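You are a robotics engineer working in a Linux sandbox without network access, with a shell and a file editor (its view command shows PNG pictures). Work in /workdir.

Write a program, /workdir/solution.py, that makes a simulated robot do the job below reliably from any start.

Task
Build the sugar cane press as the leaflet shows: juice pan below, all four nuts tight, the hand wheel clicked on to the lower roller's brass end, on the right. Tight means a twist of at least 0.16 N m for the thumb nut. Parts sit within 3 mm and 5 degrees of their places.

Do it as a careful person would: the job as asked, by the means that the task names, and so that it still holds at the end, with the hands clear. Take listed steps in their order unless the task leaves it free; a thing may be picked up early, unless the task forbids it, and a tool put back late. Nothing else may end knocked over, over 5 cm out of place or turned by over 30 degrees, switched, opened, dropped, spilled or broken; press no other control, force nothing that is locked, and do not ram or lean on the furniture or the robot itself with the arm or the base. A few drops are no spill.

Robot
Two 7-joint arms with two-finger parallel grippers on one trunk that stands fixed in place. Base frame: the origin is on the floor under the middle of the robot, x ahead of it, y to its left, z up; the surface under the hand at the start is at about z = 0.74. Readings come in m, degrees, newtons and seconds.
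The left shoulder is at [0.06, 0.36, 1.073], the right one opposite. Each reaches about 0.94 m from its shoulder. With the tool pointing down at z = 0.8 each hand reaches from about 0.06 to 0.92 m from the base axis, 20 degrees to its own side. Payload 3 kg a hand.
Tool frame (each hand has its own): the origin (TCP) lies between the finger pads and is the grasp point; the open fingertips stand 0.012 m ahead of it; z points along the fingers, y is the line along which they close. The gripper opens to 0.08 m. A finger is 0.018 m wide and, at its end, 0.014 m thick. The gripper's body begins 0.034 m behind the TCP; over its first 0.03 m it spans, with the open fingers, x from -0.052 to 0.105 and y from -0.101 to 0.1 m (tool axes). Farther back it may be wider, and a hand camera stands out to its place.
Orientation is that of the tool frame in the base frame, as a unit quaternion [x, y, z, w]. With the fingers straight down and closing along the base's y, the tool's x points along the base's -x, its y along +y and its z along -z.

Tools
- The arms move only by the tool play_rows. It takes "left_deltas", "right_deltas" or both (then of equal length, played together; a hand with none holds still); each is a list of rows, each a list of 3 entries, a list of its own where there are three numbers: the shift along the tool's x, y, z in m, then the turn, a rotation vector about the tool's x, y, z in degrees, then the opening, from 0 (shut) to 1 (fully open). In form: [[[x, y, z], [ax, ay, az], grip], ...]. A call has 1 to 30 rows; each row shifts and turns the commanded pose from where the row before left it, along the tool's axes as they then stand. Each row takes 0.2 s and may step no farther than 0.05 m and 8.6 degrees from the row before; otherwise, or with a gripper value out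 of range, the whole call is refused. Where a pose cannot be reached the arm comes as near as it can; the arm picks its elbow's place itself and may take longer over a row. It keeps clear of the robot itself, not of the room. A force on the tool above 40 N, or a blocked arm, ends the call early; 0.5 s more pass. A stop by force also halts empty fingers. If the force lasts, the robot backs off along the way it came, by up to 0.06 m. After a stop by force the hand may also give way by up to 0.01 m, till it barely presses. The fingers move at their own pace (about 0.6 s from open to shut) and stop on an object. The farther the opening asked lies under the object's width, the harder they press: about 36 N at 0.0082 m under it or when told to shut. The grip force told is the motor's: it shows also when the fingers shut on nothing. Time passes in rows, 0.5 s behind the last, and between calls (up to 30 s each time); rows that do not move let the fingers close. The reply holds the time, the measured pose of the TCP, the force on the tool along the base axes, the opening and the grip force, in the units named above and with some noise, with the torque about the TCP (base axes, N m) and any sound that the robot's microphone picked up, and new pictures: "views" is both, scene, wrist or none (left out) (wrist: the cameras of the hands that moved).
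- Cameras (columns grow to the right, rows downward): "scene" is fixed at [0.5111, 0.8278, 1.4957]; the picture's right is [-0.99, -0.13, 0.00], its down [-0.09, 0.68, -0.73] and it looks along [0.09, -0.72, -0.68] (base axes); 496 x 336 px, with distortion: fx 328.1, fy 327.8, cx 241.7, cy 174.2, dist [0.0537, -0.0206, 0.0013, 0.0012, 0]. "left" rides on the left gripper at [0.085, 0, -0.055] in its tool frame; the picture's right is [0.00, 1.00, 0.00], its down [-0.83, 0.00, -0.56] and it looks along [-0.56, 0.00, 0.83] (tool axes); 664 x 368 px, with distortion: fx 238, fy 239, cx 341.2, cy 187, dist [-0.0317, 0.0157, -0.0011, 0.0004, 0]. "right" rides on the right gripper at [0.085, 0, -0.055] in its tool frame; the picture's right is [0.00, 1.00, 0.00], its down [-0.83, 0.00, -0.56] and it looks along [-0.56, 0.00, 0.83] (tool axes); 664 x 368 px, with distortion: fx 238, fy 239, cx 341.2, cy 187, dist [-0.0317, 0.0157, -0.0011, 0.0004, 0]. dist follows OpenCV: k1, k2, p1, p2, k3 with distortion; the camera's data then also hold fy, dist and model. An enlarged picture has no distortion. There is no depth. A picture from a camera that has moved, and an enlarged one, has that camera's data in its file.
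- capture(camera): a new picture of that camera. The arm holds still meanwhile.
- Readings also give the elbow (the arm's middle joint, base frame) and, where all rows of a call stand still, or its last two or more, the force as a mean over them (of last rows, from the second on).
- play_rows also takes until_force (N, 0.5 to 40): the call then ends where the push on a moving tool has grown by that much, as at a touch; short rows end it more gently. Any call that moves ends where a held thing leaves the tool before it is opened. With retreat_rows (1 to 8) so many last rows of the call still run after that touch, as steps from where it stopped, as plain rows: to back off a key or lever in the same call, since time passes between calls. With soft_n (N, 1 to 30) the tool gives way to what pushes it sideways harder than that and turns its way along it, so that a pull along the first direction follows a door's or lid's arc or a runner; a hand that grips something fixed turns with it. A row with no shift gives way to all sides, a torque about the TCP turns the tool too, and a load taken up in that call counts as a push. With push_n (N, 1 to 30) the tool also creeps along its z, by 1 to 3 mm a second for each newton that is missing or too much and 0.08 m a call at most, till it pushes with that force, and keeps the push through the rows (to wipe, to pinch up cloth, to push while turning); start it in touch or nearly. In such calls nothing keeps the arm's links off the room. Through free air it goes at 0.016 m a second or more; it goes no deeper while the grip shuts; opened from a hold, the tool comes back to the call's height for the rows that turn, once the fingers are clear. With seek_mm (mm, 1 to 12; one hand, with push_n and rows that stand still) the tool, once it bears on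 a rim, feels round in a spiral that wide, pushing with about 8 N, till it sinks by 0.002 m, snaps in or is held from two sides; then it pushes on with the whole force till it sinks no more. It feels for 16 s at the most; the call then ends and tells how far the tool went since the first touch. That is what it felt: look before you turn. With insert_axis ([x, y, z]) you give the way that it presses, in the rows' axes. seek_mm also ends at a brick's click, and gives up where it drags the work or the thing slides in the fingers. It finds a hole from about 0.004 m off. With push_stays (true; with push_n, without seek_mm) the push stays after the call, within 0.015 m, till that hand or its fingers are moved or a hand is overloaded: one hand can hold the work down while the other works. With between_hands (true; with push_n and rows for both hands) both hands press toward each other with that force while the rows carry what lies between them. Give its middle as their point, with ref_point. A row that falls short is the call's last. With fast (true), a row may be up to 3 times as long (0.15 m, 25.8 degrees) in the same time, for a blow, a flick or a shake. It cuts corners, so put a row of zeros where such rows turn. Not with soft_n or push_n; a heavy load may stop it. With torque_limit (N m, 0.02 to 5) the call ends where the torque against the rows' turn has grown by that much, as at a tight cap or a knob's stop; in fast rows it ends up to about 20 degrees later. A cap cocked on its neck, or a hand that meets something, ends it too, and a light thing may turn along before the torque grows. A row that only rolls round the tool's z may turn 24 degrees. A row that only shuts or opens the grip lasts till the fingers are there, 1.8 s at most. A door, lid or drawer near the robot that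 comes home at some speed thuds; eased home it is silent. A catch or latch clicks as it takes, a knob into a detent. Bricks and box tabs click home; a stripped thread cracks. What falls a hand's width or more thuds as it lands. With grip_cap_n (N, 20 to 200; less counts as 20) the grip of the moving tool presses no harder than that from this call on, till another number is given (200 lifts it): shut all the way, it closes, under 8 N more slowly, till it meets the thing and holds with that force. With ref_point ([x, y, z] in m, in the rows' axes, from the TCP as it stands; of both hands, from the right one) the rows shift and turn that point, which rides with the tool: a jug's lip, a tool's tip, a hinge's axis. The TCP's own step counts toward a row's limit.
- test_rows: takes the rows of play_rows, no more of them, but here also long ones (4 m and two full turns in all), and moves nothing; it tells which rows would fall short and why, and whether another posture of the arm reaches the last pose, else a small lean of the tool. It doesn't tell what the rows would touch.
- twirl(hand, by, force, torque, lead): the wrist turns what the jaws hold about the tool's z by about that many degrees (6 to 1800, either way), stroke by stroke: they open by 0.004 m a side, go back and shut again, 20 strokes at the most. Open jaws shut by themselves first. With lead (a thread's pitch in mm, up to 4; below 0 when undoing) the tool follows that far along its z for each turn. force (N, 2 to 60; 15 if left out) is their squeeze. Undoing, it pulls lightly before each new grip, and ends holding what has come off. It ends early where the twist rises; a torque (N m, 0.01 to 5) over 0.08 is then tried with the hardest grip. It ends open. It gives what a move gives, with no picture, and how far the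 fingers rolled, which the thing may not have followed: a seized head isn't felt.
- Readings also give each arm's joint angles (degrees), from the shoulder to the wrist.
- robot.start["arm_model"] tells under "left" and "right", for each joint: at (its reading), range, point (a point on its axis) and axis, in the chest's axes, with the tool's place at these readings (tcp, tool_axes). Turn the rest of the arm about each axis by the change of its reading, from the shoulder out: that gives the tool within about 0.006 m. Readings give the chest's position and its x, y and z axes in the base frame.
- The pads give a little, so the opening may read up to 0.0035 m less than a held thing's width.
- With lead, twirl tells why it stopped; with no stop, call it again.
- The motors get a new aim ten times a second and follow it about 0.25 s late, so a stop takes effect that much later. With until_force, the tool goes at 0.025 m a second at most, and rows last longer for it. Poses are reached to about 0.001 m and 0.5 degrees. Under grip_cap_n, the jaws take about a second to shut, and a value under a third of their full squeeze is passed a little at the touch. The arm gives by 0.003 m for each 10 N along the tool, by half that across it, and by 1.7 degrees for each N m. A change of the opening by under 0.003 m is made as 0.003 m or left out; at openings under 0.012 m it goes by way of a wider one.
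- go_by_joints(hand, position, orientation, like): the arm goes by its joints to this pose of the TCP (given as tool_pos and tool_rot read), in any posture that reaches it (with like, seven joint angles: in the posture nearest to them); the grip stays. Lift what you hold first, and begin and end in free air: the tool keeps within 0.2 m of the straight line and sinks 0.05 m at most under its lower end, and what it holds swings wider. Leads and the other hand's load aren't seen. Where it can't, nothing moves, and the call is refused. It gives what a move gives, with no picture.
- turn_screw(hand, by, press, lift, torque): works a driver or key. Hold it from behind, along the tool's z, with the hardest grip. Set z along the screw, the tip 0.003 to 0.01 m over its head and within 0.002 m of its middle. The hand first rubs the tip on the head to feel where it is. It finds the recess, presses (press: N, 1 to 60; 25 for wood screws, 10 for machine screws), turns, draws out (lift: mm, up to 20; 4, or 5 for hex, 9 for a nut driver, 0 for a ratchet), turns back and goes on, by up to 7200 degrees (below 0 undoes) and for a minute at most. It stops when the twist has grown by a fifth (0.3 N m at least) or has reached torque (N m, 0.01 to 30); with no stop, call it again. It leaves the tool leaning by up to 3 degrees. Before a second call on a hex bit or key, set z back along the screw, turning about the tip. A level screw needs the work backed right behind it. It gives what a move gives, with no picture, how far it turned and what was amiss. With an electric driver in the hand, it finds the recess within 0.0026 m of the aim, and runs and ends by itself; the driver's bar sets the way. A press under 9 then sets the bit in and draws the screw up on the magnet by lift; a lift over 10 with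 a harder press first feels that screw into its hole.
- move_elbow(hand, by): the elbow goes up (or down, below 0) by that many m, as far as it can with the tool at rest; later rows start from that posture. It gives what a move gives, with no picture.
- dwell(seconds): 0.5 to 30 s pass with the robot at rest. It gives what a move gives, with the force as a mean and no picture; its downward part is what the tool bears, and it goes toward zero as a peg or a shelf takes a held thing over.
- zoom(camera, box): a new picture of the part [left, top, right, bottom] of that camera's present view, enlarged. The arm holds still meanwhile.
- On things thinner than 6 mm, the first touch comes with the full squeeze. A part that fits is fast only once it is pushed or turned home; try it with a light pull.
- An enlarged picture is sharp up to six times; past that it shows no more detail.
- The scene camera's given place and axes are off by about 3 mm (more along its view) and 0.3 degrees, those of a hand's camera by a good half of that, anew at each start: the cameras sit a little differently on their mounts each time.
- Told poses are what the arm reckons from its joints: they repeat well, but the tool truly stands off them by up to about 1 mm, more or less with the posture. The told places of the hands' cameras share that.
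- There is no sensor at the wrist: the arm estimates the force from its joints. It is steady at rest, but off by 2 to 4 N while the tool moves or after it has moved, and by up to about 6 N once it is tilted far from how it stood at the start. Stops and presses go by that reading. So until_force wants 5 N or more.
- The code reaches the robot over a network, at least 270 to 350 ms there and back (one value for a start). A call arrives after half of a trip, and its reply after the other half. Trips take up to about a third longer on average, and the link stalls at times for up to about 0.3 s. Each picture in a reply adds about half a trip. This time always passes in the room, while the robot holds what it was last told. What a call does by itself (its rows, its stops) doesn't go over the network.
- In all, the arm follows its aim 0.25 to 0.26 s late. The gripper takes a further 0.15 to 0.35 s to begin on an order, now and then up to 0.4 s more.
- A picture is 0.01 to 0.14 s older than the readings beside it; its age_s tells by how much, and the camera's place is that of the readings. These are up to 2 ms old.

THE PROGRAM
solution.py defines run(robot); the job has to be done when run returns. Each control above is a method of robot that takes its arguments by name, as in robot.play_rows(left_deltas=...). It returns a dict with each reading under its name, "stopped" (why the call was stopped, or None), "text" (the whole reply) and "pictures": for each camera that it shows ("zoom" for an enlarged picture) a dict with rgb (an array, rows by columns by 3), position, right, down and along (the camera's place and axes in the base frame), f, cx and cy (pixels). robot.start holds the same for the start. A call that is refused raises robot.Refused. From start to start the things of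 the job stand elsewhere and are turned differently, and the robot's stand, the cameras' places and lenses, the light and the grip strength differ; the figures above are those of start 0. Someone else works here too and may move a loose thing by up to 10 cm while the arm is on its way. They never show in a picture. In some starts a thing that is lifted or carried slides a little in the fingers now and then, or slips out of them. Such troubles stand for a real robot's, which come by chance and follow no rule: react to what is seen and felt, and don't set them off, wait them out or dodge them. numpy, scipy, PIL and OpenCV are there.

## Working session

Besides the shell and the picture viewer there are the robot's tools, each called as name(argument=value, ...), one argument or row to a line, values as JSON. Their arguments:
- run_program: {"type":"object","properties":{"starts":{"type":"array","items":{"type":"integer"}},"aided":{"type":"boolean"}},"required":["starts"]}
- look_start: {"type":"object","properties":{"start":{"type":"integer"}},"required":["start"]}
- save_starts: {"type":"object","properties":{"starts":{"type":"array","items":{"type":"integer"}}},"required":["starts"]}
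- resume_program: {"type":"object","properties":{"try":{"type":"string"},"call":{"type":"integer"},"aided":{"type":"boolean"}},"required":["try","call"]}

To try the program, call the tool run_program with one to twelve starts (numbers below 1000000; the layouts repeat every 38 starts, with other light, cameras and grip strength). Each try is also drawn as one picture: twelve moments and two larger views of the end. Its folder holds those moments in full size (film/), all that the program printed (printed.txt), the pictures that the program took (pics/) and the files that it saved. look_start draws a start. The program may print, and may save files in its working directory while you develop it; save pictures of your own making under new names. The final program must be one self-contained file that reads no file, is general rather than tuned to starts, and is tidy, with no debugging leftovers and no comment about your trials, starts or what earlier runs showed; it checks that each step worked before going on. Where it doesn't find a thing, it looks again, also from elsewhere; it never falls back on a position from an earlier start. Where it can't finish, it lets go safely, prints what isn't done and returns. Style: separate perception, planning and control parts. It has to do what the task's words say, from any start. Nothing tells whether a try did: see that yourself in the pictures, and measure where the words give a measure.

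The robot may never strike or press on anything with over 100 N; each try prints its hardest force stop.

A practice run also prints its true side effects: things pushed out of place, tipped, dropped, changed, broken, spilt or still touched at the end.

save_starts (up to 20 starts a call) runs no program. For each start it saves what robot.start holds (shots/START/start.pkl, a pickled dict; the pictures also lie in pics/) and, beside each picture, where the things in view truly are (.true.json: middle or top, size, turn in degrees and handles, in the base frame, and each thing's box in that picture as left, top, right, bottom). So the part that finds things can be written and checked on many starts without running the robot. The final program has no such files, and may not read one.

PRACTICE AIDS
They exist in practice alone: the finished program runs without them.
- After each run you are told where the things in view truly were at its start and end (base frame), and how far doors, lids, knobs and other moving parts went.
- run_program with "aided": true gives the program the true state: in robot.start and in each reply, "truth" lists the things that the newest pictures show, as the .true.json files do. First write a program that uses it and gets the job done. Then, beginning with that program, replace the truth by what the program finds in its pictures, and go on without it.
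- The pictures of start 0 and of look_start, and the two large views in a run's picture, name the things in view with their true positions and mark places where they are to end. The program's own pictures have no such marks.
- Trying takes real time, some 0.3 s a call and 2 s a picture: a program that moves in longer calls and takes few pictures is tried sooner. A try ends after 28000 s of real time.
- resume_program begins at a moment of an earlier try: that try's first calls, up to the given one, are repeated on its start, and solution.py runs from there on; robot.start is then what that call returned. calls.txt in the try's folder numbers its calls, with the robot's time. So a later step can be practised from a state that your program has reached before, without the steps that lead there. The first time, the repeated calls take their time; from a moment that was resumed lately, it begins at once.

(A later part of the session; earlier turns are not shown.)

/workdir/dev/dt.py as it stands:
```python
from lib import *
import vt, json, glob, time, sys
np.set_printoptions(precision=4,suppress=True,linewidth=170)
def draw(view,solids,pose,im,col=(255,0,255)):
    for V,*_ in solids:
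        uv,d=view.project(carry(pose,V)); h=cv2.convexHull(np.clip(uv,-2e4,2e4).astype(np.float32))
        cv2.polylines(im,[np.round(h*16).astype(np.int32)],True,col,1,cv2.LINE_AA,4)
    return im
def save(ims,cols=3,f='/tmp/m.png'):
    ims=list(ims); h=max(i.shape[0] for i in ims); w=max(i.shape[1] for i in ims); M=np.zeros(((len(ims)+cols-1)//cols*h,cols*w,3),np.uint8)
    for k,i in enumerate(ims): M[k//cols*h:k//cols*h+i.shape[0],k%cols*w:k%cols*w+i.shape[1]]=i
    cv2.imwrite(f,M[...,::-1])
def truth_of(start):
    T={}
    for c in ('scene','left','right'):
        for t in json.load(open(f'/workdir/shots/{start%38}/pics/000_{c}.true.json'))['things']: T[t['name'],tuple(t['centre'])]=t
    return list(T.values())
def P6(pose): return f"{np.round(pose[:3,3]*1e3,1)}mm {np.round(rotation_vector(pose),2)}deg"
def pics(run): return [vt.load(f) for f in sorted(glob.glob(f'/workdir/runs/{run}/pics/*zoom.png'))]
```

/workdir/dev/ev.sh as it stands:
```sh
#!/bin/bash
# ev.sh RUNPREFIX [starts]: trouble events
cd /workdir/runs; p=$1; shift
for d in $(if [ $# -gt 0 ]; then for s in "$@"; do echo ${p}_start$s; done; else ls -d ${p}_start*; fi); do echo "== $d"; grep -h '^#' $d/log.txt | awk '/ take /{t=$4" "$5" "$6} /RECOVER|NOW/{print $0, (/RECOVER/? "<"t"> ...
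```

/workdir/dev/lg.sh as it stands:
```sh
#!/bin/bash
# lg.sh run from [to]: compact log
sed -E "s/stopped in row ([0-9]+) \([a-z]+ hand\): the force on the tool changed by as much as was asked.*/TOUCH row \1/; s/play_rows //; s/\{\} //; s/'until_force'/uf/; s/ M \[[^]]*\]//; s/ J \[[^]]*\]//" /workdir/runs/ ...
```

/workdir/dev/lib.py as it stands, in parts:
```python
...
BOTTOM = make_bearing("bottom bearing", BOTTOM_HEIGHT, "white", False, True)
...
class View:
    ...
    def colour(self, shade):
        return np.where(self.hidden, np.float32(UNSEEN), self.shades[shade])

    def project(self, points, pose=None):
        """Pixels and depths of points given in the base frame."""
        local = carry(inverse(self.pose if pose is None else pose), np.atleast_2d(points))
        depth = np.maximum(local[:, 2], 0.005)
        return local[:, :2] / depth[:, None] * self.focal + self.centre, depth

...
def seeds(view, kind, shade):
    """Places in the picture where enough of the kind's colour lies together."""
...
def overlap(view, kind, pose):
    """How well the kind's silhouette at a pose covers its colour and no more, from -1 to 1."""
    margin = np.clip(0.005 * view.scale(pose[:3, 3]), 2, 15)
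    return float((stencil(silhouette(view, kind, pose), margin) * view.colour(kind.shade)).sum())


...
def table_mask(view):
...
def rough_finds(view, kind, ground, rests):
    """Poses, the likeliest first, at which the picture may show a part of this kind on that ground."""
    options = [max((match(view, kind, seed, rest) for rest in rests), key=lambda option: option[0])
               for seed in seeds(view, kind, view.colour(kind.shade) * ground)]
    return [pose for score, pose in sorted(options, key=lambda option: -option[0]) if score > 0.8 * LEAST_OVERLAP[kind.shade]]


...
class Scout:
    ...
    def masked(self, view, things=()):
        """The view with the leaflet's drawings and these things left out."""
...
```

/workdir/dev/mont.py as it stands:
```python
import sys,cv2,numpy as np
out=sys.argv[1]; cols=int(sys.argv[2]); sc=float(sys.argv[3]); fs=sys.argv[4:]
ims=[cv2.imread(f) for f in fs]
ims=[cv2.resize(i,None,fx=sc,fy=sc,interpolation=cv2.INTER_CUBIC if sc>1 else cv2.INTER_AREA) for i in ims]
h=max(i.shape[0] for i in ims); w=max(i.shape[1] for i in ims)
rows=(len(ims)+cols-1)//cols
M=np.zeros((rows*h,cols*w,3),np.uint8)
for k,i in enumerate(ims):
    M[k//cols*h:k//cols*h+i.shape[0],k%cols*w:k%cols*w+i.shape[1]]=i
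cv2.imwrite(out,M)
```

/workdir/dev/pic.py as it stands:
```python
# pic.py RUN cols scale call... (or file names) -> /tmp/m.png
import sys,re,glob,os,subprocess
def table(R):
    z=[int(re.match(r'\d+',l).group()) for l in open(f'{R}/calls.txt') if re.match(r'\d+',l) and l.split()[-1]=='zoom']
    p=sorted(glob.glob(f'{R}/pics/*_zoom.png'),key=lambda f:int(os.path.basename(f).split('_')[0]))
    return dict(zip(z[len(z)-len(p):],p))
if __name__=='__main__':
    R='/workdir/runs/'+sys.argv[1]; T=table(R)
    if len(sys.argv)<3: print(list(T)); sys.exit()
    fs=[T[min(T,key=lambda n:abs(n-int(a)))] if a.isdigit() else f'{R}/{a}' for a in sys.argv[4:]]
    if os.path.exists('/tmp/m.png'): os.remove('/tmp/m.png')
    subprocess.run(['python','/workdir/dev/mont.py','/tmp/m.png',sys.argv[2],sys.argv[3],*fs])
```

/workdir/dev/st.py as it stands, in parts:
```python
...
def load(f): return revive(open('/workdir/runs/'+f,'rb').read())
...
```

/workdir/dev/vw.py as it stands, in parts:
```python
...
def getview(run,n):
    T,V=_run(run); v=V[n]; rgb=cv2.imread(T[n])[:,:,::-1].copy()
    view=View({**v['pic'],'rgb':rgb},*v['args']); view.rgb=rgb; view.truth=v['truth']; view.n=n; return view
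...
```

```bash
cd /workdir; W=420 dev/lg.sh 034_start124 238 262; grep -h twirl runs/034_start1{16,21,19}/log.txt | sed -E 's/ M \[[^]]*\]//; s/ J \[[^]]*\]//' | cut -c1-330 | head -12
```

```text
# 238 installed True clamp bearing cpu 72 true [([0.807, 0.202, 0.898], -90.0, 0)] [0.8068 0.2032 0.898 ]
# 238 take left thumb nut [ 0.6266 -0.1857  0.7485] to SEAT [0.8371 0.0793 0.9225] 0.6 1.7 cpu 75
240 470.4 left 27 [0.6258, -0.1849, 0.8329] F [0.7, -1.5, -0.6] w 0.0396 0.0  
242 471.9 left 1 [0.6262, -0.1872, 0.8032] F [-0.3, 0.1, -0.8] w 0.0396 0.1  
243 474.5 left 9 {uf: 7.0} [0.6258, -0.1872, 0.758] F [-0.4, -0.1, -3.1] w 0.0396 0.1  
244 475.9 left 1 [0.6257, -0.1873, 0.7582] F [-0.2, -2.4, -1.5] w 0.0256 38.3  
245 477.5 left 4 [0.6253, -0.1868, 0.833] F [-0.4, -0.2, -4.5] w 0.0256 38.9  
247 481.2 left 12 [0.8364, 0.0797, 0.9679] F [0.3, -0.4, -0.9] w 0.0256 38.5  
# 248 held thumb nut [-1.3  0.6  0.6]mm [-0.    0.75 -0.  ]deg {'brass': 0.97, 'hole': 0.78} 0.0256 true [([-1.1, -0.3, 0.0], -69.0, 0)]
249 482.6 left 1 [0.8381, 0.0776, 0.9689] F [0.1, -0.3, -1.3] w 0.0256 39.1  
250 483.6 left 1 [0.8374, 0.0782, 0.9538] F [0.9, -0.9, -1.5] w 0.0256 38.8  
251 486.2 left 10 {uf: 7.0} [0.837, 0.0775, 0.94] F [-1.4, -0.4, -1.0] w 0.0256 38.7 TOUCH row 9
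252 551.5 twirl left 0 {'hand': 'left', 'by': 1800, 'force': 15, 'torque': 0.22, 'lead': 1.25} [0.8358, 0.077, 0.9426] F [0.8, -1.5, -1.1] w 0.0407 0.1  {'fingers rolled': 940.0, 'strokes': 6}
253 603.3 twirl left 0 {'hand': 'left', 'by': 1800, 'force': 15, 'torque': 0.22, 'lead': 1.25} [0.8275, 0.0774, 0.9475] F [-0.3, -0.7, -2.0] w 0.0 30.6 the grip shut on nothing {'fingers rolled': 414.0, 'strokes': 4}
254 605.6 twirl left 0 {'hand': 'left', 'by': 1800, 'force': 15, 'torque': 0.22, 'lead': 1.25} [0.8275, 0.0773, 0.9475] F [-0.5, -0.6, -2.0] w 0.0 30.0 the jaws are shut, and hold nothing {'fingers rolled': 0.0, 'strokes': 0}
255 607.9 twirl left 0 {'hand': 'left', 'by': 1800, 'force': 15, 'torque': 0.22, 'lead': 1.25} [0.8275, 0.0773, 0.9475] F [-0.6, -0.7, -1.7] w 0.0 30.4 the jaws are shut, and hold nothing {'fingers rolled': 0.0, 'strokes': 0}
256 610.2 twirl left 0 {'hand': 'left', 'by': 1800, 'force': 15, 'torque': 0.22, 'lead': 1.25} [0.8275, 0.0773, 0.9475] F [-0.6, -0.8, -1.9] w 0.0 30.3 the jaws are shut, and hold nothing {'fingers rolled': 0.0, 'strokes': 0}
257 612.5 twirl left 0 {'hand': 'left', 'by': 1800, 'force': 15, 'torque': 0.22, 'lead': 1.25} [0.8275, 0.0773, 0.9475] F [-0.6, -0.7, -1.8] w 0.0 30.3 the jaws are shut, and hold nothing {'fingers rolled': 0.0, 'strokes': 0}
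258 613.5 left 1 [0.8275, 0.0774, 0.9475] F [-0.5, -0.7, -2.0] w 0.0 30.3  
# 258 RECOVER the thumb nut does not come tight
259 617.7 left 17 {uf: 15} [0.8378, 0.0773, 0.9683] F [1.1, -1.4, 0.4] w 0.0 30.3  
261 620.3 left 3 [0.7744, 0.0775, 1.0156] F [0.3, -0.2, -0.1] w 0.0 30.9  
210 440.9 twirl right 0 {'hand': 'right', 'by': 1800, 'force': 15, 'torque': 0.22, 'lead': 1.25} [0.7367, -0.0208, 0.9322] F [-0.4, 1.4, 1.4] w 0.0408 0.0  {'fingers rolled': 980.0, 'strokes': 6}
211 504.2 twirl right 0 {'hand': 'right', 'by': 1800, 'force': 15, 'torque': 0.22, 'lead': 1.25} [0.7366, -0.0207, 0.9294] F [-0.2, 0.5, -0.5] w 0.0408 0.0  {'fingers rolled': 900.0, 'strokes': 6}
212 541.1 twirl right 0 {'hand': 'right', 'by': 1800, 'force': 15, 'torque': 0.22, 'lead': 1.25} [0.7362, -0.0214, 0.9286] F [-0.5, 0.7, 1.0] w 0.0408 0.0 the twist at the wrist rose to the torque asked for {'fingers rolled': 275.0, 'strokes': 4}
213 554.3 twirl right 0 {'hand': 'right', 'by': 20, 'force': 15, 'torque': 0.3, 'lead': 1.25} [0.7362, -0.0214, 0.9286] F [1.0, 0.6, 0.9] w 0.0402 0.0 the twist at the wrist rose to the torque asked for {'fingers rolled': 1.0, 'strokes': 2}
231 652.5 twirl left 0 {'hand': 'left', 'by': 1800, 'force': 15, 'torque': 0.22, 'lead': 1.25} [0.7372, 0.103, 0.9321] F [-1.5, 0.6, 0.6] w 0.0427 0.0  {'fingers rolled': 1120.0, 'strokes': 7}
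232 715.7 twirl left 0 {'hand': 'left', 'by': 1800, 'force': 15, 'torque': 0.22, 'lead': 1.25} [0.7372, 0.1032, 0.9271] F [-0.9, 0.7, 1.0] w 0.0405 0.0  {'fingers rolled': 910.0, 'strokes': 6}
233 742.1 twirl left 0 {'hand': 'left', 'by': 1800, 'force': 15, 'torque': 0.22, 'lead': 1.25} [0.7372, 0.1032, 0.9264] F [-0.5, -0.2, 1.1] w 0.0405 0.1 the twist at the wrist rose to the torque asked for {'fingers rolled': 149.0, 'strokes': 3}
234 755.2 twirl left 0 {'hand': 'left', 'by': 20, 'force': 15, 'torque': 0.3, 'lead': 1.25} [0.7366, 0.1027, 0.9264] F [-0.4, 0.0, 1.4] w 0.0402 0.1 the twist at the wrist rose to the torque asked for {'fingers rolled': 2.0, 'strokes': 2}
253 852.0 twirl left 0 {'hand': 'left', 'by': 1800, 'force': 15, 'torque': 0.22, 'lead': 1.25} [0.6773, -0.0209, 0.933] F [-0.4, 0.6, 1.5] w 0.0408 0.0  {'fingers rolled': 1140.0, 'strokes': 7}
254 915.3 twirl left 0 {'hand': 'left', 'by': 1800, 'force': 15, 'torque': 0.22, 'lead': 1.25} [0.6772, -0.021, 0.9299] F [-0.2, 0.5, 1.8] w 0.0408 0.0  {'fingers rolled': 900.0, 'strokes': 6}
255 941.2 twirl left 0 {'hand': 'left', 'by': 1800, 'force': 15, 'torque': 0.22, 'lead': 1.25} [0.6771, -0.0213, 0.929] F [-0.6, 0.5, 1.1] w 0.0408 0.1 the twist at the wrist rose to the torque asked for {'fingers rolled': 126.0, 'strokes': 3}
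256 954.2 twirl left 0 {'hand': 'left', 'by': 20, 'force': 15, 'torque': 0.3, 'lead': 1.25} [0.6766, -0.0216, 0.9289] F [-0.8, -0.3, 1.7] w 0.04 0.1 the twist at the wrist rose to the torque asked for {'fingers rolled': 2.0, 'strokes': 2}
```

```bash
cd /workdir; grep -E '^(24[7-9]|25[0-4]) ' runs/034_start124/log.txt | sed -E 's/stopped in row.*//' | cut -c1-330; echo; grep -E '^(20[7-9]|21[0-3]) ' runs/034_start116/log.txt | sed -E 's/stopped in row.*//' | cut -c1-300; cat dev/st.py; sed -n 250,256p runs/034_start124/calls.txt | cut -c1-200
```

```text
247 481.2 play_rows left 12 {} [0.8364, 0.0797, 0.9679] F [0.3, -0.4, -0.9] M [-0.16, -0.12, 0.02] w 0.0256 38.5 J [6.3, 62.8, 34.3, 43.7, -36.2, 71.2, -148.6]  
249 482.6 play_rows left 1 {} [0.8381, 0.0776, 0.9689] F [0.1, -0.3, -1.3] M [-0.15, 0.01, -0.11] w 0.0256 39.1 J [8.0, 65.4, 34.2, 38.1, -35.5, 74.1, -150.6]  
250 483.6 play_rows left 1 {} [0.8374, 0.0782, 0.9538] F [0.9, -0.9, -1.5] M [0.04, 0.02, -0.05] w 0.0256 38.8 J [7.0, 65.1, 34.1, 41.2, -35.7, 71.7, -149.9]  
251 486.2 play_rows left 10 {'until_force': 7.0} [0.837, 0.0775, 0.94] F [-1.4, -0.4, -1.0] M [-0.11, -0.19, 0.04] w 0.0256 38.7 J [6.7, 65.3, 33.9, 42.9, -35.9, 70.0, -149.3] 
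252 551.5 twirl left 0 {'hand': 'left', 'by': 1800, 'force': 15, 'torque': 0.22, 'lead': 1.25} [0.8358, 0.077, 0.9426] F [0.8, -1.5, -1.1] M [-0.06, 0.03, 0.05] w 0.0407 0.1 J [9.3, 63.3, 26.4, 43.7, -28.2, 68.7, -191.5]  {'fingers rolled': 940.0, 'strokes': 6}
253 603.3 twirl left 0 {'hand': 'left', 'by': 1800, 'force': 15, 'torque': 0.22, 'lead': 1.25} [0.8275, 0.0774, 0.9475] F [-0.3, -0.7, -2.0] M [-0.03, 0.01, 0.05] w 0.0 30.6 J [19.5, 56.8, 2.7, 50.9, -6.2, 64.0, -22.4] the grip shut on nothing {'fingers rolled': 414.0, 'strokes': 4}
254 605.6 twirl left 0 {'hand': 'left', 'by': 1800, 'force': 15, 'torque': 0.22, 'lead': 1.25} [0.8275, 0.0773, 0.9475] F [-0.5, -0.6, -2.0] M [-0.04, -0.02, 0.05] w 0.0 30.0 J [19.5, 56.8, 2.7, 50.9, -6.2, 64.0, -22.4] the jaws are shut, and hold nothing {'fingers rolled': 0.0, 'strokes': 0}

207 374.7 play_rows right 5 {'push_n': 7, 'seek_mm': 4.0, 'insert_axis': [0.01000757968165337, 0.0019599176834572945, 0.9999480021839082]} [0.7339, -0.0208, 0.9369] F [-1.4, -0.1, 1.7] M [0.08, -0.13, 0.16] w 0.0254 36.6 J [20.3, 45.7, 9.5, 70.5, -7.7, 63.7, 30.7] 
208 376.1 play_rows right 1 {} [0.7339, -0.0209, 0.9368] F [-0.8, 0.0, 0.8] M [0.05, -0.09, 0.14] w 0.0375 0.1 J [20.3, 45.7, 9.5, 70.5, -7.8, 63.7, 30.7]  
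209 377.2 play_rows right 1 {} [0.7374, -0.022, 0.9361] F [-0.7, -0.5, 2.0] M [-0.02, -0.11, -0.05] w 0.0375 0.0 J [20.2, 47.0, 9.6, 68.3, -7.5, 65.2, 30.1]  
210 440.9 twirl right 0 {'hand': 'right', 'by': 1800, 'force': 15, 'torque': 0.22, 'lead': 1.25} [0.7367, -0.0208, 0.9322] F [-0.4, 1.4, 1.4] M [-0.01, -0.14, -0.08] w 0.0408 0.0 J [33.1, 46.7, -9.7, 69.4, 7.5, 63.9, 103.4]  {'fingers rolled': 980.0, 'strokes': 6}
211 504.2 twirl right 0 {'hand': 'right', 'by': 1800, 'force': 15, 'torque': 0.22, 'lead': 1.25} [0.7366, -0.0207, 0.9294] F [-0.2, 0.5, -0.5] M [-0.09, -0.14, -0.02] w 0.0408 0.0 J [33.8, 47.7, -10.8, 68.2, 8.1, 65.1, 104.0]  {'fingers rolled': 900.0, 'strokes': 6}
212 541.1 twirl right 0 {'hand': 'right', 'by': 1800, 'force': 15, 'torque': 0.22, 'lead': 1.25} [0.7362, -0.0214, 0.9286] F [-0.5, 0.7, 1.0] M [-0.07, -0.18, -0.01] w 0.0408 0.0 J [20.0, 47.2, 10.0, 69.2, -8.3, 64.2, -14.3] the twist at the wrist rose to the torque asked for {'fingers rolled': 275.
213 554.3 twirl right 0 {'hand': 'right', 'by': 20, 'force': 15, 'torque': 0.3, 'lead': 1.25} [0.7362, -0.0214, 0.9286] F [1.0, 0.6, 0.9] M [-0.07, 0.1, -0.06] w 0.0402 0.0 J [20.6, 47.1, 9.0, 69.1, -7.3, 64.2, -8.3] the twist at the wrist rose to the torque asked for {'fingers rolled': 1.0, 'stroke
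from dt import *
import lib, pickle
src=open('/workdir/dev/hooks.py').read()
import io
LAST={}
exec(src[src.index('class Spy'):src.index('def say')])
def load(f): return revive(open('/workdir/runs/'+f,'rb').read())
def follow_why(arm, room, joints, poses, opening, margin, load=None):
    for i,pose in enumerate(poses):
        g=room.hand_gap(pose, opening)
        if g < margin: return f'hand {i}/{len(poses)} {g:.4f}'
        if load and room.load_gap(pose, load) < margin: return f'load {i}/{len(poses)}'
    for i,pose in enumerate(poses):
        p = arm.reach(pose, joints)
        if p is None: return f'reach {i}/{len(poses)} {joints.round()}'
        if np.abs(p.joints - joints).max() > 20: return f'jump {i}/{len(poses)} {joints.round()} {p.joints.round()}'
        if room.wrist_gap(p) < margin: return f'wrist {i}/{len(poses)}'
        joints = p.joints
    return 'ok'
250 483.6 s play_rows
251 486.2 s play_rows
252 551.5 s twirl
253 603.3 s twirl
254 605.6 s twirl
255 607.9 s twirl
256 610.2 s twirl
```

```bash
cd /workdir; W=260 dev/lg.sh 034_start148 100 999 | grep -v -E '^[0-9]+ [0-9.]+ (left|right) [0-9]+ \[' | head -40; grep -E '^1(1[0-9]|2[0-9]) ' runs/034_start148/log.txt | sed -E 's/stopped in row.*/TOUCH/; s/ M \[[^]]*\]//' | cut -c1-220 | head -14
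```

```text
# 114 NOW bottom bearing [ 0.4639 -0.135   0.751 ] views [111, 114] None true [([0.757, -0.072, 0.821], 91.0, 0)]
# 127 NOW bottom bearing [ 0.4895 -0.3463  0.751 ] views [123, 127] None true [([0.757, -0.072, 0.821], 91.0, 0)]
# 135 NOW bottom bearing [ 0.4912 -0.3479  0.751 ] views [131, 135] None true [([0.757, -0.072, 0.821], 91.0, 0)]
# 144 NOW bottom bearing [ 0.4671 -0.4619  0.751 ] views [141, 144] None true [([0.757, -0.072, 0.821], 91.0, 0)]
# 162 NOW bottom bearing [0.4897 0.334  0.751 ] views [159, 162] None true [([0.905, 0.123, 0.751], 171.0, 0)]
# 188 NOW bottom bearing [ 0.463  -0.2907  0.75  ] views [185, 188] None true [([0.757, -0.072, 0.821], 91.0, 0)]
# 216 NOW bottom bearing [0.485  0.0705 0.782 ] views [213, 216] None true [([0.757, -0.072, 0.821], 91.0, 0)]
# 228 NOW bottom bearing [ 0.456  -0.2881  0.782 ] views [225, 228] None true [([0.757, -0.072, 0.821], 91.0, 0)]
# 234 NOW bottom bearing [ 0.4628 -0.2927  0.75  ] views [231, 234] None true [([0.757, -0.072, 0.821], 91.0, 0)]
236 518.0 go_by_joints right 0 {'hand': 'right', 'position': [0.47964560341530926, -0.3600771167718613, 1.0927630607710408], 'orientation': [-0.7070180723769306, 0.7071954425932302, -0.00019647474285187688, -0.00011271845474507023], 'like': [-15.00729959138665
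# 242 NOW bottom bearing [ 0.5745 -0.5138  0.751 ] views [239, 242] None true [([0.757, -0.072, 0.821], 91.0, 0)]
# 242 NOW looked [0.9127 0.1996 0.7763] missing ['bottom bearing']
# 242 installed False bottom bearing cpu 99 true [] [0.7575 0.0522 0.821 ]
110 243.5 play_rows right 18 {} [0.443, -0.1707, 0.874] F [-0.1, 0.3, -0.2] w 0.0265 0.1 J [-6.8, 0.8, 34.9, 156.5, 25.8, 14.0, -56.3]  
113 249.4 play_rows right 21 {} [0.4988, -0.1156, 0.8738] F [0.8, -0.9, 0.1] w 0.0265 0.1 J [-11.7, 20.9, 41.0, 127.3, -18.1, 50.5, -168.3]  
116 253.9 play_rows right 6 {} [0.4549, -0.1308, 1.0154] F [1.0, -1.6, -1.8] w 0.0265 0.0 J [-8.7, -24.7, 43.7, 154.8, 8.2, 23.8, -151.4]  
119 259.1 play_rows right 9 {} [0.6558, -0.3407, 1.0149] F [-0.3, 0.1, -0.9] w 0.0265 0.2 J [-24.2, 4.2, 25.8, 131.4, -6.5, 21.1, -173.2]  
122 263.6 play_rows right 6 {} [0.5296, -0.3461, 0.8741] F [1.1, -0.4, -0.4] w 0.0265 0.0 J [-27.0, 12.8, 28.2, 134.6, -7.8, 46.2, -172.8]  
125 271.4 play_rows right 30 {} [0.4748, -0.3143, 0.8744] F [0.2, -0.9, -1.2] w 0.0265 0.1 J [-6.5, 0.1, 13.1, 154.1, -24.9, 24.5, 67.7]  
126 272.8 play_rows right 3 {} [0.4698, -0.3109, 0.8738] F [0.9, 0.1, -1.1] w 0.0265 0.1 J [-6.3, -0.6, 13.2, 155.3, -28.8, 23.4, 93.5]  
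129 282.4 play_rows right 30 {} [0.5264, -0.3441, 0.8742] F [1.2, -1.0, -0.5] w 0.0265 0.0 J [-23.4, 11.4, 25.2, 136.3, -8.2, 44.1, -150.1]  
```

```bash
cd /workdir; W=260 dev/lg.sh 034_start122 205 999 | grep -E '^#' | head -40; W=230 dev/ev.sh 034 123 115 116 121 119 126
```

```text
# 213 NOW hand wheel [ 0.3963 -0.1583  0.754 ] views [210, 213] (('han', 0.394, -0.159, 0.754, 0.0, 0.65), 0, array([ 0., -1.,  0.])) true [([0.394, -0.161, 0.755], -150.0, 0)]
# 213 take left clamp bearing [0.6896 0.1102 0.756 ] to table [0.3363 0.3367 0.7817] 2.4 1.2 cpu 93
# 225 held clamp bearing [-0.7 -0.5 -0.1]mm [ 0.25 -2.13 -0.06]deg {'black': 0.68, 'hole': 0.51} 0.0196 true [([-0.2, 0.7, -0.2], 90.0, 90)]
# 238 NOW clamp bearing [0.3363 0.3367 0.7817] views [232, 238] None true [([0.338, 0.335, 0.782], 90.0, 90)]
# 248 NOW clamp bearing [0.3374 0.3352 0.7817] views [245, 248] None true [([0.338, 0.335, 0.782], 90.0, 90)]
# 251 NOW clamp bearing [0.2569 0.3082 0.7498] views [251] None true [([0.338, 0.335, 0.782], 90.0, 90)]
# 254 NOW clamp bearing [0.2575 0.2977 0.7498] views [254] None true [([0.338, 0.335, 0.782], 90.0, 90)]
# 263 NOW clamp bearing [0.3374 0.3355 0.7817] views [260, 263] None true [([0.338, 0.335, 0.782], 90.0, 90)]
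# 273 NOW clamp bearing [0.3225 0.3158 0.7498] views [270, 273] (('cla', 0.249, 0.261, 0.77, -1.0, 0.01), -100, array([-0.1,  0.1, -1. ])) true [([0.338, 0.335, 0.782], 90.0, 90)]
# 273 NOW looked [0.3594 0.3784 0.9022] missing []
# 273 take left clamp bearing [0.2487 0.2615 0.7697] to table [0.3363 0.3367 0.7817] 2.1 1.2 cpu 115
# 276 RECOVER the clamp bearing is not where it was
# 286 NOW clamp bearing [0.3354 0.3342 0.7817] views [283, 286] None true [([0.338, 0.335, 0.782], 90.0, 90)]
# 292 NOW clamp bearing [0.3389 0.3387 0.7817] views [289, 292] None true [([0.338, 0.335, 0.782], 90.0, 90)]
# 306 NOW clamp bearing [ 0.2831 -0.1784  0.7817] views [303, 306] None true [([0.557, 0.128, 0.898], -90.0, 0)]
# 312 NOW clamp bearing [ 0.2825 -0.1806  0.7817] views [309, 312] None true [([0.557, 0.128, 0.898], -90.0, 0)]
# 324 NOW clamp bearing [0.3133 0.3391 0.756 ] views [321, 324] (('cla', 0.338, 0.336, 0.782, 0.0, 0.43), -180, array([-1.,  0.,  0.])) true [([0.338, 0.335, 0.782], 90.0, 90)]
# 324 NOW looked [0.2421 0.2277 0.8519] missing []
# 324 take right clamp bearing [0.3377 0.3364 0.7817] to SEAT [0.5565 0.2537 0.898 ] 1.5 0.8 cpu 131
# 337 RECOVER there is no free way for the right hand
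# 341 NOW looked [ 0.48   -0.3603  1.0935] missing []
# 341 take right clamp bearing [0.3377 0.3364 0.7817] to SEAT [0.5565 0.2537 0.898 ] 1.6 1.3 cpu 132
# 352 RECOVER there is no free way for the right hand
# 356 NOW looked [ 0.4802 -0.3597  1.0932] missing []
# 356 take right clamp bearing [0.3377 0.3364 0.7817] to SEAT [0.5565 0.2537 0.898 ] 2.3 1.2 cpu 133
# 367 RECOVER there is no free way for the right hand
# 371 NOW looked [ 0.4802 -0.3604  1.0929] missing []
# 371 take right clamp bearing [0.3377 0.3364 0.7817] to SEAT [0.5565 0.2537 0.898 ] 1.4 1.5 cpu 134
# 382 RECOVER there is no free way for the right hand
# 386 NOW looked [ 0.4797 -0.3605  1.0932] missing []
# 386 take right clamp bearing [0.3377 0.3364 0.7817] to SEAT [0.5565 0.2537 0.898 ] 1.4 2.1 cpu 136
# 397 RECOVER there is no free way for the right hand
# 401 NOW looked [ 0.4799 -0.3602  1.0931] missing []
# 401 take right clamp bearing [0.3377 0.3364 0.7817] to SEAT [0.5565 0.2537 0.898 ] 1.5 2.3 cpu 137
# 412 RECOVER there is no free way for the right hand
# 416 NOW looked [ 0.4797 -0.3607  1.093 ] missing []
# 416 take right clamp bearing [0.3377 0.3364 0.7817] to SEAT [0.5565 0.2537 0.898 ] 3.5 0.8 cpu 138
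# 427 RECOVER there is no free way for the right hand
# 431 NOW looked [ 0.4801 -0.3597  1.0933] missing []
# 431 take right clamp bearing [0.3377 0.3364 0.7817] to SEAT [0.5565 0.2537 0.898 ] 3.6 1.3 cpu 139
== 034_start123
107 NOW bottom bearing [0.7916 0.2384 0.751 ] views [104, 107] (('bot', 0.793, 0.238, 0.751, 1, 0.63), -157, array([0., 0., 1.])) true [([0.792, 0.238, 0.751], 113, 0)] 
130 NOW bottom bearing [ 0.5713 -0.2309  0.751 ] views [127, 130] (('bot', 0.571, -0.232, 0.751, 1, 0.63), 0, array([0., 0., 1.])) true [([0.571, -0.232, 0.751], -90, 0)] 
139 the bottom bearing slipped <right bottom bearing>
149 NOW bottom bearing [ 0.6241 -0.231   0.75  ] views [146, 149] (('bot', 0.624, -0.231, 0.75, 0, 0.63), 68, array([0., 1., 0.])) true [([0.624, -0.23, 0.75], 160, 90)] 
149 NOW looked [ 0.6051 -0.2266  0.9972] missing [] 
169 NOW bottom bearing [ 0.5263 -0.2909  0.782 ] views [166, 169] (('bot', 0.528, -0.292, 0.782, 0, 0.32), 1, array([-1.,  0.,  0.])) true [([0.527, -0.291, 0.782], 90, 90)] 
173 the bottom bearing is not where it was <right bottom bearing>
183 NOW bottom bearing [ 0.5278 -0.2919  0.782 ] views [180, 183] (('bot', 0.527, -0.292, 0.782, 0, 0.32), 1, array([-1.,  0.,  0.])) true [([0.527, -0.291, 0.782], 90, 90)] 
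183 NOW looked [ 0.5345 -0.2919  0.8911] missing [] 
187 the bottom bearing is not where it was <right bottom bearing>
197 NOW bottom bearing [ 0.5266 -0.2917  0.782 ] views [194, 197] (('bot', 0.527, -0.292, 0.782, 0, 0.32), 1, array([-1.,  0.,  0.])) true [([0.527, -0.291, 0.782], 90, 90)] 
197 NOW looked [ 0.5336 -0.2913  0.8912] missing [] 
201 the bottom bearing is not where it was <right bottom bearing>
211 NOW bottom bearing [ 0.5267 -0.2915  0.782 ] views [208, 211] (('bot', 0.527, -0.292, 0.782, 0, 0.32), 1, array([-1.,  0.,  0.])) true [([0.527, -0.291, 0.782], 90, 90)] 
211 NOW looked [ 0.5333 -0.2904  0.8768] missing [] 
215 the bottom bearing is not where it was <right bottom bearing>
225 NOW bottom bearing [ 0.527  -0.2922  0.782 ] views [222, 225] (('bot', 0.527, -0.292, 0.782, 0, 0.32), 1, array([-1.,  0.,  0.])) true [([0.527, -0.291, 0.782], 90, 90)] 
225 NOW looked [ 0.5335 -0.2913  0.8913] missing [] 
229 the bottom bearing is not where it was <right bottom bearing>
239 NOW bottom bearing [ 0.5271 -0.2916  0.782 ] views [236, 239] (('bot', 0.527, -0.292, 0.782, 0, 0.32), 1, array([-1.,  0.,  0.])) true [([0.527, -0.291, 0.782], 90, 90)] 
239 NOW looked [ 0.5335 -0.2908  0.8913] missing [] 
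243 the bottom bearing is not where it was <right bottom bearing>
253 NOW bottom bearing [ 0.5275 -0.2918  0.782 ] views [250, 253] (('bot', 0.527, -0.292, 0.782, 0, 0.32), 1, array([-1.,  0.,  0.])) true [([0.527, -0.291, 0.782], 90, 90)] 
253 NOW looked [ 0.5336 -0.292   0.8771] missing [] 
260 the bottom bearing slipped <right bottom bearing>
271 NOW bottom bearing [ 0.5782 -0.2427  0.75  ] views [267, 271] (('bot', 0.577, -0.244, 0.75, 0, 0.65), 6, array([0., 1., 0.])) true [([0.578, -0.243, 0.75], -20, 90)] 
271 NOW looked [ 0.5331 -0.2912  0.8761] missing [] 
280 the bottom bearing slipped <right bottom bearing>
290 NOW bottom bearing [ 0.478  -0.2365  0.751 ] views [287, 290] (('bot', 0.48, -0.237, 0.751, 1, 0.64), 160, array([0., 0., 1.])) true [([0.481, -0.237, 0.751], 70, 0)] 
290 NOW looked [ 0.5729 -0.2383  0.8887] missing [] 
482 the thumb nut slipped <left thumb nut>
492 NOW thumb nut [ 0.4935 -0.0146  0.7485] views [489, 492] (('thu', 0.494, -0.014, 0.748, 1, 0.71), -110, array([0., 0., 1.])) true [([0.493, -0.014, 0.748], -83, 0)] 
492 NOW looked [ 0.4919 -0.0128  0.8293] missing [] 
== 034_start115
86 the fingers missed the bottom bearing <right bottom bearing>
98 NOW bottom bearing [0.4    0.2864 0.751 ] views [95, 98] (('bot', 0.401, 0.284, 0.751, 1, 0.63), 44, array([0., 0., 1.])) true [([0.401, 0.284, 0.751], -46, 0)] 
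98 NOW looked [0.3961 0.1922 0.7576] missing [] 
216 NOW clamp bearing [ 0.6671 -0.0536  0.756 ] views [213, 216] None true [([0.668, -0.051, 0.756], 148, 0)] 
225 NOW clamp bearing [ 0.6674 -0.0514  0.756 ] views [222, 225] (('cla', 0.666, -0.051, 0.756, 1, 0.47), -123, array([0., 0., 1.])) true [([0.668, -0.051, 0.756], 148, 0)] 
225 NOW looked [ 0.6673 -0.0943  0.8784] missing [] 
== 034_start116
267 the thumb nut slipped <left thumb nut>
277 NOW thumb nut [ 0.5576 -0.041   0.7485] views [274, 277] (('thu', 0.557, -0.04, 0.748, 1, 0.71), 60, array([0., 0., 1.])) true [([0.557, -0.041, 0.748], -44, 0)] 
277 NOW looked [0.5709 0.006  0.8979] missing [] 
284 the thumb nut slipped <left thumb nut>
294 NOW thumb nut [ 0.5588 -0.041   0.7485] views [291, 294] (('thu', 0.557, -0.041, 0.748, 1, 0.71), 40, array([0., 0., 1.])) true [([0.557, -0.042, 0.748], -37, 0)] 
294 NOW looked [ 0.5562 -0.04    0.8296] missing [] 
330 NOW hand wheel [ 0.7723 -0.1965  0.8045] views [327, 330] (('han', 0.773, -0.201, 0.804, 1, 0.61), 22, array([0. , 0.1, 1. ])) true [([0.773, -0.203, 0.805], 112, 94)] 
== 034_start121
54 NOW drive roller [0.6236 0.434  0.762 ] views [51, 54] (('dri', 0.624, 0.426, 0.77, 1, 0.54), -17, array([0., 0., 1.])) true [([0.622, 0.413, 0.77], 162, 90)] 
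54 NOW looked [0.6565 0.1398 0.74  ] missing [] 
65 the juice pan slipped <right juice pan>
75 NOW juice pan [ 0.6539 -0.2431  0.755 ] views [72, 75] (('jui', 0.655, -0.243, 0.755, 1, 0.7), -10, array([0., 0., 1.])) true [([0.656, -0.244, 0.755], -99, 0)] 
75 NOW looked [ 0.6255 -0.2341  0.9644] missing [] 
130 NOW bottom bearing [0.4365 0.3448 0.751 ] views [127, 130] (('bot', 0.436, 0.344, 0.751, 1, 0.47), 0, array([0., 0., 1.])) true [([0.437, 0.344, 0.751], 90, 0)] 
== 034_start119
77 NOW bottom bearing [0.5362 0.3898 0.751 ] views [74, 77] (('bot', 0.537, 0.392, 0.751, 1, 0.59), 89, array([0., 0., 1.])) true [([0.538, 0.392, 0.751], 180, 0)] 
108 NOW bottom bearing [0.5803 0.2517 0.751 ] views [105, 108] (('bot', 0.582, 0.25, 0.751, 1, 0.64), -112, array([0., 0., 1.])) true [([0.582, 0.25, 0.751], -21, 0)] 
123 NOW bottom bearing [0.5753 0.2583 0.751 ] views [120, 123] (('bot', 0.575, 0.258, 0.751, 1, 0.64), -112, array([0., 0., 1.])) true [([0.576, 0.258, 0.751], -21, 0)] 
143 NOW bottom bearing [0.5362 0.2848 0.751 ] views [140, 143] (('bot', 0.536, 0.285, 0.751, 1, 0.62), -60, array([0., 0., 1.])) true [([0.536, 0.285, 0.751], 30, 0)] 
333 the thumb nut is not where it was <left thumb nut>
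346 NOW thumb nut [ 0.5586 -0.2835  0.7485] views [343, 346] (('thu', 0.559, -0.282, 0.748, 1, 0.73), 180, array([0., 0., 1.])) true [([0.56, -0.283, 0.748], -7, 0)] 
346 NOW looked [ 0.5504 -0.1982  0.828 ] missing [] 
== 034_start126
83 the bottom bearing is not where it was <left bottom bearing>
93 NOW bottom bearing [0.8744 0.3532 0.751 ] views [90, 93] (('bot', 0.873, 0.353, 0.751, 1, 0.62), -12, array([0., 0., 1.])) true [([0.873, 0.353, 0.751], 78, 0)] 
93 NOW looked [0.8425 0.359  0.8345] missing [] 
113 NOW bottom bearing [0.4805 0.2454 0.751 ] views [110, 113] (('bot', 0.482, 0.247, 0.751, 1, 0.61), 30, array([0., 0., 1.])) true [([0.483, 0.246, 0.751], -60, 0)] 
175 NOW spacer bearing [0.7701 0.188  0.765 ] views [172, 175] (('spa', 0.77, 0.189, 0.765, 1, 0.67), 78, array([0., 0., 1.])) true [([0.771, 0.188, 0.765], -12, 0)] 
195 NOW spacer bearing [0.4805 0.2154 0.765 ] views [192, 195] (('spa', 0.479, 0.215, 0.765, 1, 0.7), -60, array([0., 0., 1.])) true [([0.48, 0.215, 0.765], 30, 0)] 
```

```bash
cd /workdir; W=230 dev/lg.sh 034_start148 66 104 | head -40; python dev/pic.py 034_start148
```

```text
67 129.0 right 12 [0.723, -0.0717, 0.9614] F [-1.0, -0.4, -2.3] w 0.0199 36.3  
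# 68 held bottom bearing [-1.1  0.8  1.5]mm [ 0.19  0.16 -0.03]deg {'hole': 1.0, 'white': 0.69} 0.0199 true [([-1.8, 0.3, 0.4], 90.0, 0)]
69 130.7 right 1 [0.7221, -0.0709, 0.9625] F [-0.6, -0.1, -2.3] w 0.0199 36.3  
70 131.7 right 1 [0.7223, -0.0711, 0.9519] F [0.0, -0.3, -2.2] w 0.0199 35.6  
71 137.4 right 24 {uf: 7.0} [0.7222, -0.072, 0.8357] F [1.7, 0.1, -1.0] w 0.0199 35.8  
72 139.2 right 1 [0.7214, -0.0719, 0.8357] F [-0.7, -1.2, -1.9] w 0.0265 0.0  
73 141.0 right 5 [0.722, -0.0719, 0.9628] F [0.5, -0.3, -1.0] w 0.0265 0.1  
# 74 installed True bottom bearing cpu 16 true [([0.757, -0.072, 0.821], 91.0, 0)] [ 0.7578 -0.0718  0.821 ]
# 74 take drag left bottom bearing [0.9066 0.1238 0.751 ] to [0.8995 0.1935 0.751 ] 0.078
76 165.1 right 18 [0.3906, -0.511, 1.094] F [0.9, -1.5, -0.8] w 0.0265 0.1  
78 170.7 left 18 [0.9127, 0.2008, 0.8536] F [-1.8, -0.4, -0.7] w 0.08 0.1  
80 173.3 left 2 [0.9122, 0.1997, 0.8031] F [-1.5, -0.5, 2.5] w 0.08 0.1  
81 176.4 left 11 {uf: 7.0} [0.9127, 0.1996, 0.7763] F [-2.2, -1.2, 4.6] w 0.08 0.0  
# 81 RECOVER the fingertip missed the bottom bearing
82 180.4 left 8 {uf: 15} [0.9126, 0.2006, 0.8516] F [-3.5, -0.3, -1.1] w 0.08 0.1  
84 183.1 left 6 [0.8587, 0.1975, 1.0151] F [-1.2, -1.8, 1.3] w 0.08 0.0  
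87 193.2 left 6 [0.7335, 0.0884, 1.0152] F [0.3, -0.6, 0.1] w 0.08 0.2  
90 200.8 left 18 [0.4484, 0.1563, 0.8743] F [-0.5, -0.9, -0.5] w 0.08 0.1  
93 206.8 left 21 [0.504, 0.1016, 0.8747] F [-1.7, -1.3, -1.9] w 0.08 0.1  
# 94 NOW bottom bearing [0.4689 0.1229 0.751 ] views [91, 94] None true [([0.757, -0.072, 0.821], 91.0, 0)]
96 212.5 left 9 [0.6528, 0.3182, 1.0148] F [-2.4, 0.5, 0.8] w 0.08 0.0  
99 216.8 left 6 [0.729, 0.5426, 1.0155] F [-3.5, -1.6, -0.5] w 0.08 0.1  
102 224.3 left 15 [0.4548, 0.1088, 1.0146] F [-1.7, -1.0, -0.6] w 0.08 0.1  
[5, 9, 13, 16, 19, 25, 29, 33, 36, 39, 42, 54, 55, 58, 68, 74, 79, 85, 88, 91, 94, 97, 100, 103, 108, 111, 114, 117, 120, 123, 127, 131, 135, 138, 141, 144, 149, 153, 156, 159, 162, 165, 168, 173, 176, 179, 182, 185, 188, 193, 196, 199, 202, 207, 210, 213, 216, 219, 222, 225, 228, 231, 234, 239, 242]
```

```bash
cd /workdir; W=250 dev/lg.sh 034_start122 165 213 | grep -E '^#'; W=230 dev/lg.sh 034_start122 324 341; grep -n 'short' runs/034_start122/log.txt | sed -n 1,4p | cut -c1-600
```

```text
# 168 held clamp bearing [-0.7  0.3  0.6]mm [-0.46  0.15  0.23]deg {'black': 0.88, 'hole': 1.0} 0.0196 true [([-1.2, -0.7, 0.5], -91.0, 1)]
# 174 installed True clamp bearing cpu 21 true [([0.557, 0.128, 0.898], -90.0, 0)] [0.5561 0.1297 0.898 ]
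# 174 take drag left clamp bearing [0.6902 0.1384 0.756 ] to [0.689  0.1084 0.756 ] 0.0
# 191 NOW clamp bearing [0.6888 0.1091 0.756 ] views [188, 191] (('cla', 0.69, 0.11, 0.756, -1.0, 0.55), 72, array([ 0.,  0., -1.])) true [([0.69, 0.108, 0.756], 163.0, 0)]
# 191 take left hand wheel [0.5837 0.002  0.8045] to table [ 0.3963 -0.1583  0.754 ] 1.4 0.6 cpu 81
# 201 held hand wheel [ 2.9 -0.7  0.3]mm [ 0.97 -2.76  0.08]deg {'brass': 0.85, 'red': 0.67} 0.0252 true [([0.3, 0.2, -0.1], -150.0, 3)]
# 213 NOW hand wheel [ 0.3963 -0.1583  0.754 ] views [210, 213] (('han', 0.394, -0.159, 0.754, 0.0, 0.65), 0, array([ 0., -1.,  0.])) true [([0.394, -0.161, 0.755], -150.0, 0)]
# 213 take left clamp bearing [0.6896 0.1102 0.756 ] to table [0.3363 0.3367 0.7817] 2.4 1.2 cpu 93
# 324 NOW clamp bearing [0.3133 0.3391 0.756 ] views [321, 324] (('cla', 0.338, 0.336, 0.782, 0.0, 0.43), -180, array([-1.,  0.,  0.])) true [([0.338, 0.335, 0.782], 90.0, 90)]
# 324 NOW looked [0.2421 0.2277 0.8519] missing []
# 324 take right clamp bearing [0.3377 0.3364 0.7817] to SEAT [0.5565 0.2537 0.898 ] 1.5 0.8 cpu 131
326 704.3 left 9 [0.3907, 0.5101, 1.0932] F [-0.1, -1.0, -0.1] w 0.0316 0.1  
327 None test_rows right 25 None F None M None w None None J None  {'right hand would fall short': 'row 24, 25 (row 24: the arm would meet the other arm; short by 0.026 m and 6.0 degrees; no clear posture reaches the last pose fro
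328 None test_rows right 28 None F None M None w None None J None  {'right hand would fall short': 'row 26, 27, 28 (row 26: the arm would meet the other arm; short by 0.021 m and 7.0 degrees; no clear posture reaches the last pose
329 None test_rows right 22 None F None M None w None None J None  {'right hand would fall short': 'row 17, 18, 19, 20, 21, 22 (row 17: the arm would meet the other arm; short by 0.01 m and 3.0 degrees; no clear posture reaches th
330 None test_rows right 24 None F None M None w None None J None  {'right hand would fall short': 'row 19, 20, 21, 22, 23, 24 (row 19: the arm would meet the other arm; short by 0.008 m and 2.0 degrees; no clear posture reaches t
332 708.5 right 6 [0.4798, -0.3601, 1.0933] F [0.1, 0.6, -0.6] w 0.0316 0.0  
333 712.4 go_by_joints right 0 {'hand': 'right', 'position': [0.47999974902353637, -0.36019989383529827, 1.0929004115668834], 'orientation': [0.9999980683018901, 0.0019655511053904185, 1.1171925386991316e-06, 3.0369874061487464e-0
334 None test_rows right 21 None F None M None w None None J None  {'right hand would fall short': 'row 20, 21 (row 20: the arm would meet the other arm; short by 0.027 m and 3.0 degrees; no clear posture reaches the last pose fro
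335 None test_rows right 21 None F None M None w None None J None  {'right hand would fall short': 'row 20, 21 (row 20: the arm would meet the other arm; short by 0.027 m and 3.0 degrees; no clear posture reaches the last pose fro
336 None test_rows right 21 None F None M None w None None J None  {'right hand would fall short': 'row 20, 21 (row 20: the arm would meet the other arm; short by 0.031 m and 7.0 degrees; no clear posture reaches the last pose fro
337 None test_rows right 20 None F None M None w None None J None  {'right hand would fall short': 'row 19, 20 (row 19: the arm would meet the other arm; short by 0.028 m and 2.0 degrees; no clear posture reaches the last pose fro
# 337 RECOVER there is no free way for the right hand
338 715.2 right 1 {uf: 15} [0.4805, -0.3604, 1.0945] F [-0.3, 0.2, 0.3] w 0.0316 0.1  
340 718.3 right 9 [0.4532, -0.3137, 1.0152] F [-1.4, -1.0, -0.7] w 0.0316 0.0  
# 341 NOW looked [ 0.48   -0.3603  1.0935] missing []
# 341 take right clamp bearing [0.3377 0.3364 0.7817] to SEAT [0.5565 0.2537 0.898 ] 1.6 1.3 cpu 132
230:327 None test_rows right 25 {} None F None M None w None None J None  {'right hand would fall short': 'row 24, 25 (row 24: the arm would meet the other arm; short by 0.026 m and 6.0 degrees; no clear posture reaches the last pose from here; it does with the tool turned by [6.0, 0.0, 29.0] degrees about the base axes)'}
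231:328 None test_rows right 28 {} None F None M None w None None J None  {'right hand would fall short': 'row 26, 27, 28 (row 26: the arm would meet the other arm; short by 0.021 m and 7.0 degrees; no clear posture reaches the last pose from here; it does with the tool turned by [6.0, 0.0, 29.0] degrees about the base axes)'}
232:329 None test_rows right 22 {} None F None M None w None None J None  {'right hand would fall short': 'row 17, 18, 19, 20, 21, 22 (row 17: the arm would meet the other arm; short by 0.01 m and 3.0 degrees; no clear posture reaches the last pose from here; it does with the tool turned by [6.0, 0.0, 29.0] degrees about the base axes)'}
233:330 None test_rows right 24 {} None F None M None w None None J None  {'right hand would fall short': 'row 19, 20, 21, 22, 23, 24 (row 19: the arm would meet the other arm; short by 0.008 m and 2.0 degrees; no clear posture reaches the last pose from here; it does with the tool turned by [6.0, 0.0, 29.0] degrees about the base axes)'}
```

```bash
cd /workdir; python dev/pic.py 034_start148 2 0.5 79 85 88 162 && python -c "
from PIL import Image; print(Image.open('/tmp/m.png').size)"
```

```text
(664, 370)
```

View /tmp/m.png

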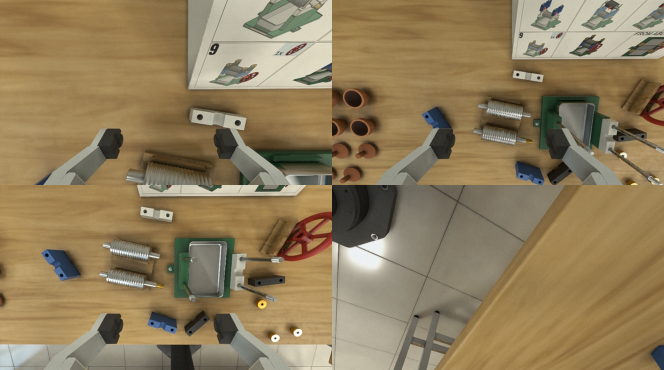

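```bash
cd /workdir/dev; cat vw.py; ls ../runs/034_start148/*.pkl; cat > /tmp/t1.py <<'E'
import sys; sys.path.insert(0,'/workdir/dev')
from st import *
from vw import *
job=load('034_start148/state_082_trouble.pkl'); sc=job.scene
for n in (85,88):
    v=getview('034_start148',n)
    g=table_mask(v)*(1-job.scout.masked(v,sc.things).hidden)
    sh=v.colour('white')*g
    print(n,[ (s.tolist()) for s in seeds(v,BOTTOM,sh)], v.project(np.array([.905,.123,.751]))[0])
    for p in rough_finds(v,BOTTOM,g,BOTTOM.rests): print('  ',p[:3,3].round(3), round(overlap(v,BOTTOM,p),2))
    cv2.imwrite(f'/tmp/s{n}.png',np.uint8(np.dstack([sh,v.shades['white'],g*0.5])*255))
E
export OMP_NUM_THREADS=1; python /tmp/t1.py; python mont.py /tmp/m.png 1 1 /tmp/s85.png /tmp/s88.png
```

```text
from dt import *
import pickle, pic, functools
KINDS={k.name:k for k in LOOSE_KINDS}
@functools.lru_cache(None)
def _run(run):
    R='/workdir/runs/'+run; return pic.table(R),{v['n']:v for v in pickle.load(open(R+'/views.pkl','rb'))}
def numbers(run): return list(_run(run)[1])
def getview(run,n):
    T,V=_run(run); v=V[n]; rgb=cv2.imread(T[n])[:,:,::-1].copy()
    view=View({**v['pic'],'rgb':rgb},*v['args']); view.rgb=rgb; view.truth=v['truth']; view.n=n; return view
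def true(view,kind,near):
    T=sorted([t for t in view.truth or [] if t['name']==kind.name],key=lambda t:np.linalg.norm(np.subtract(t['centre'],near)))
    return T and (T[0]['centre'],T[0]['yaw'],T[0]['tilt'])
../runs/034_start148/state_039_survey.pkl
../runs/034_start148/state_055_jui.pkl
../runs/034_start148/state_074_bot.pkl
../runs/034_start148/state_082_trouble.pkl
../runs/034_start148/state_242_bot.pkl
../runs/034_start148/views.pkl
85 [[404.0, 154.0], [377.0, 150.0], [663.0, 301.0], [663.0, 369.0]] [[390.8378 152.5118]]
   [0.906 0.123 0.751] 0.8
   [0.906 0.123 0.751] 0.8
88 [[326.0, 59.0], [299.0, 54.0], [549.0, 149.0], [543.0, 227.0], [417.0, 321.0], [248.0, 320.0], [279.0, 320.0], [584.0, 319.0], [307.0, 320.0], [612.0, 319.0], [71.0, 318.0], [642.0, 318.0], [99.0, 318.0], [18.0, 317.0]] [[313.7408  59.631 ]]
   [0.906 0.124 0.751] 0.81
   [0.906 0.124 0.751] 0.81
   [0.469 0.123 0.751] 0.39
   [ 0.46 -0.43  0.75] 0.28
```

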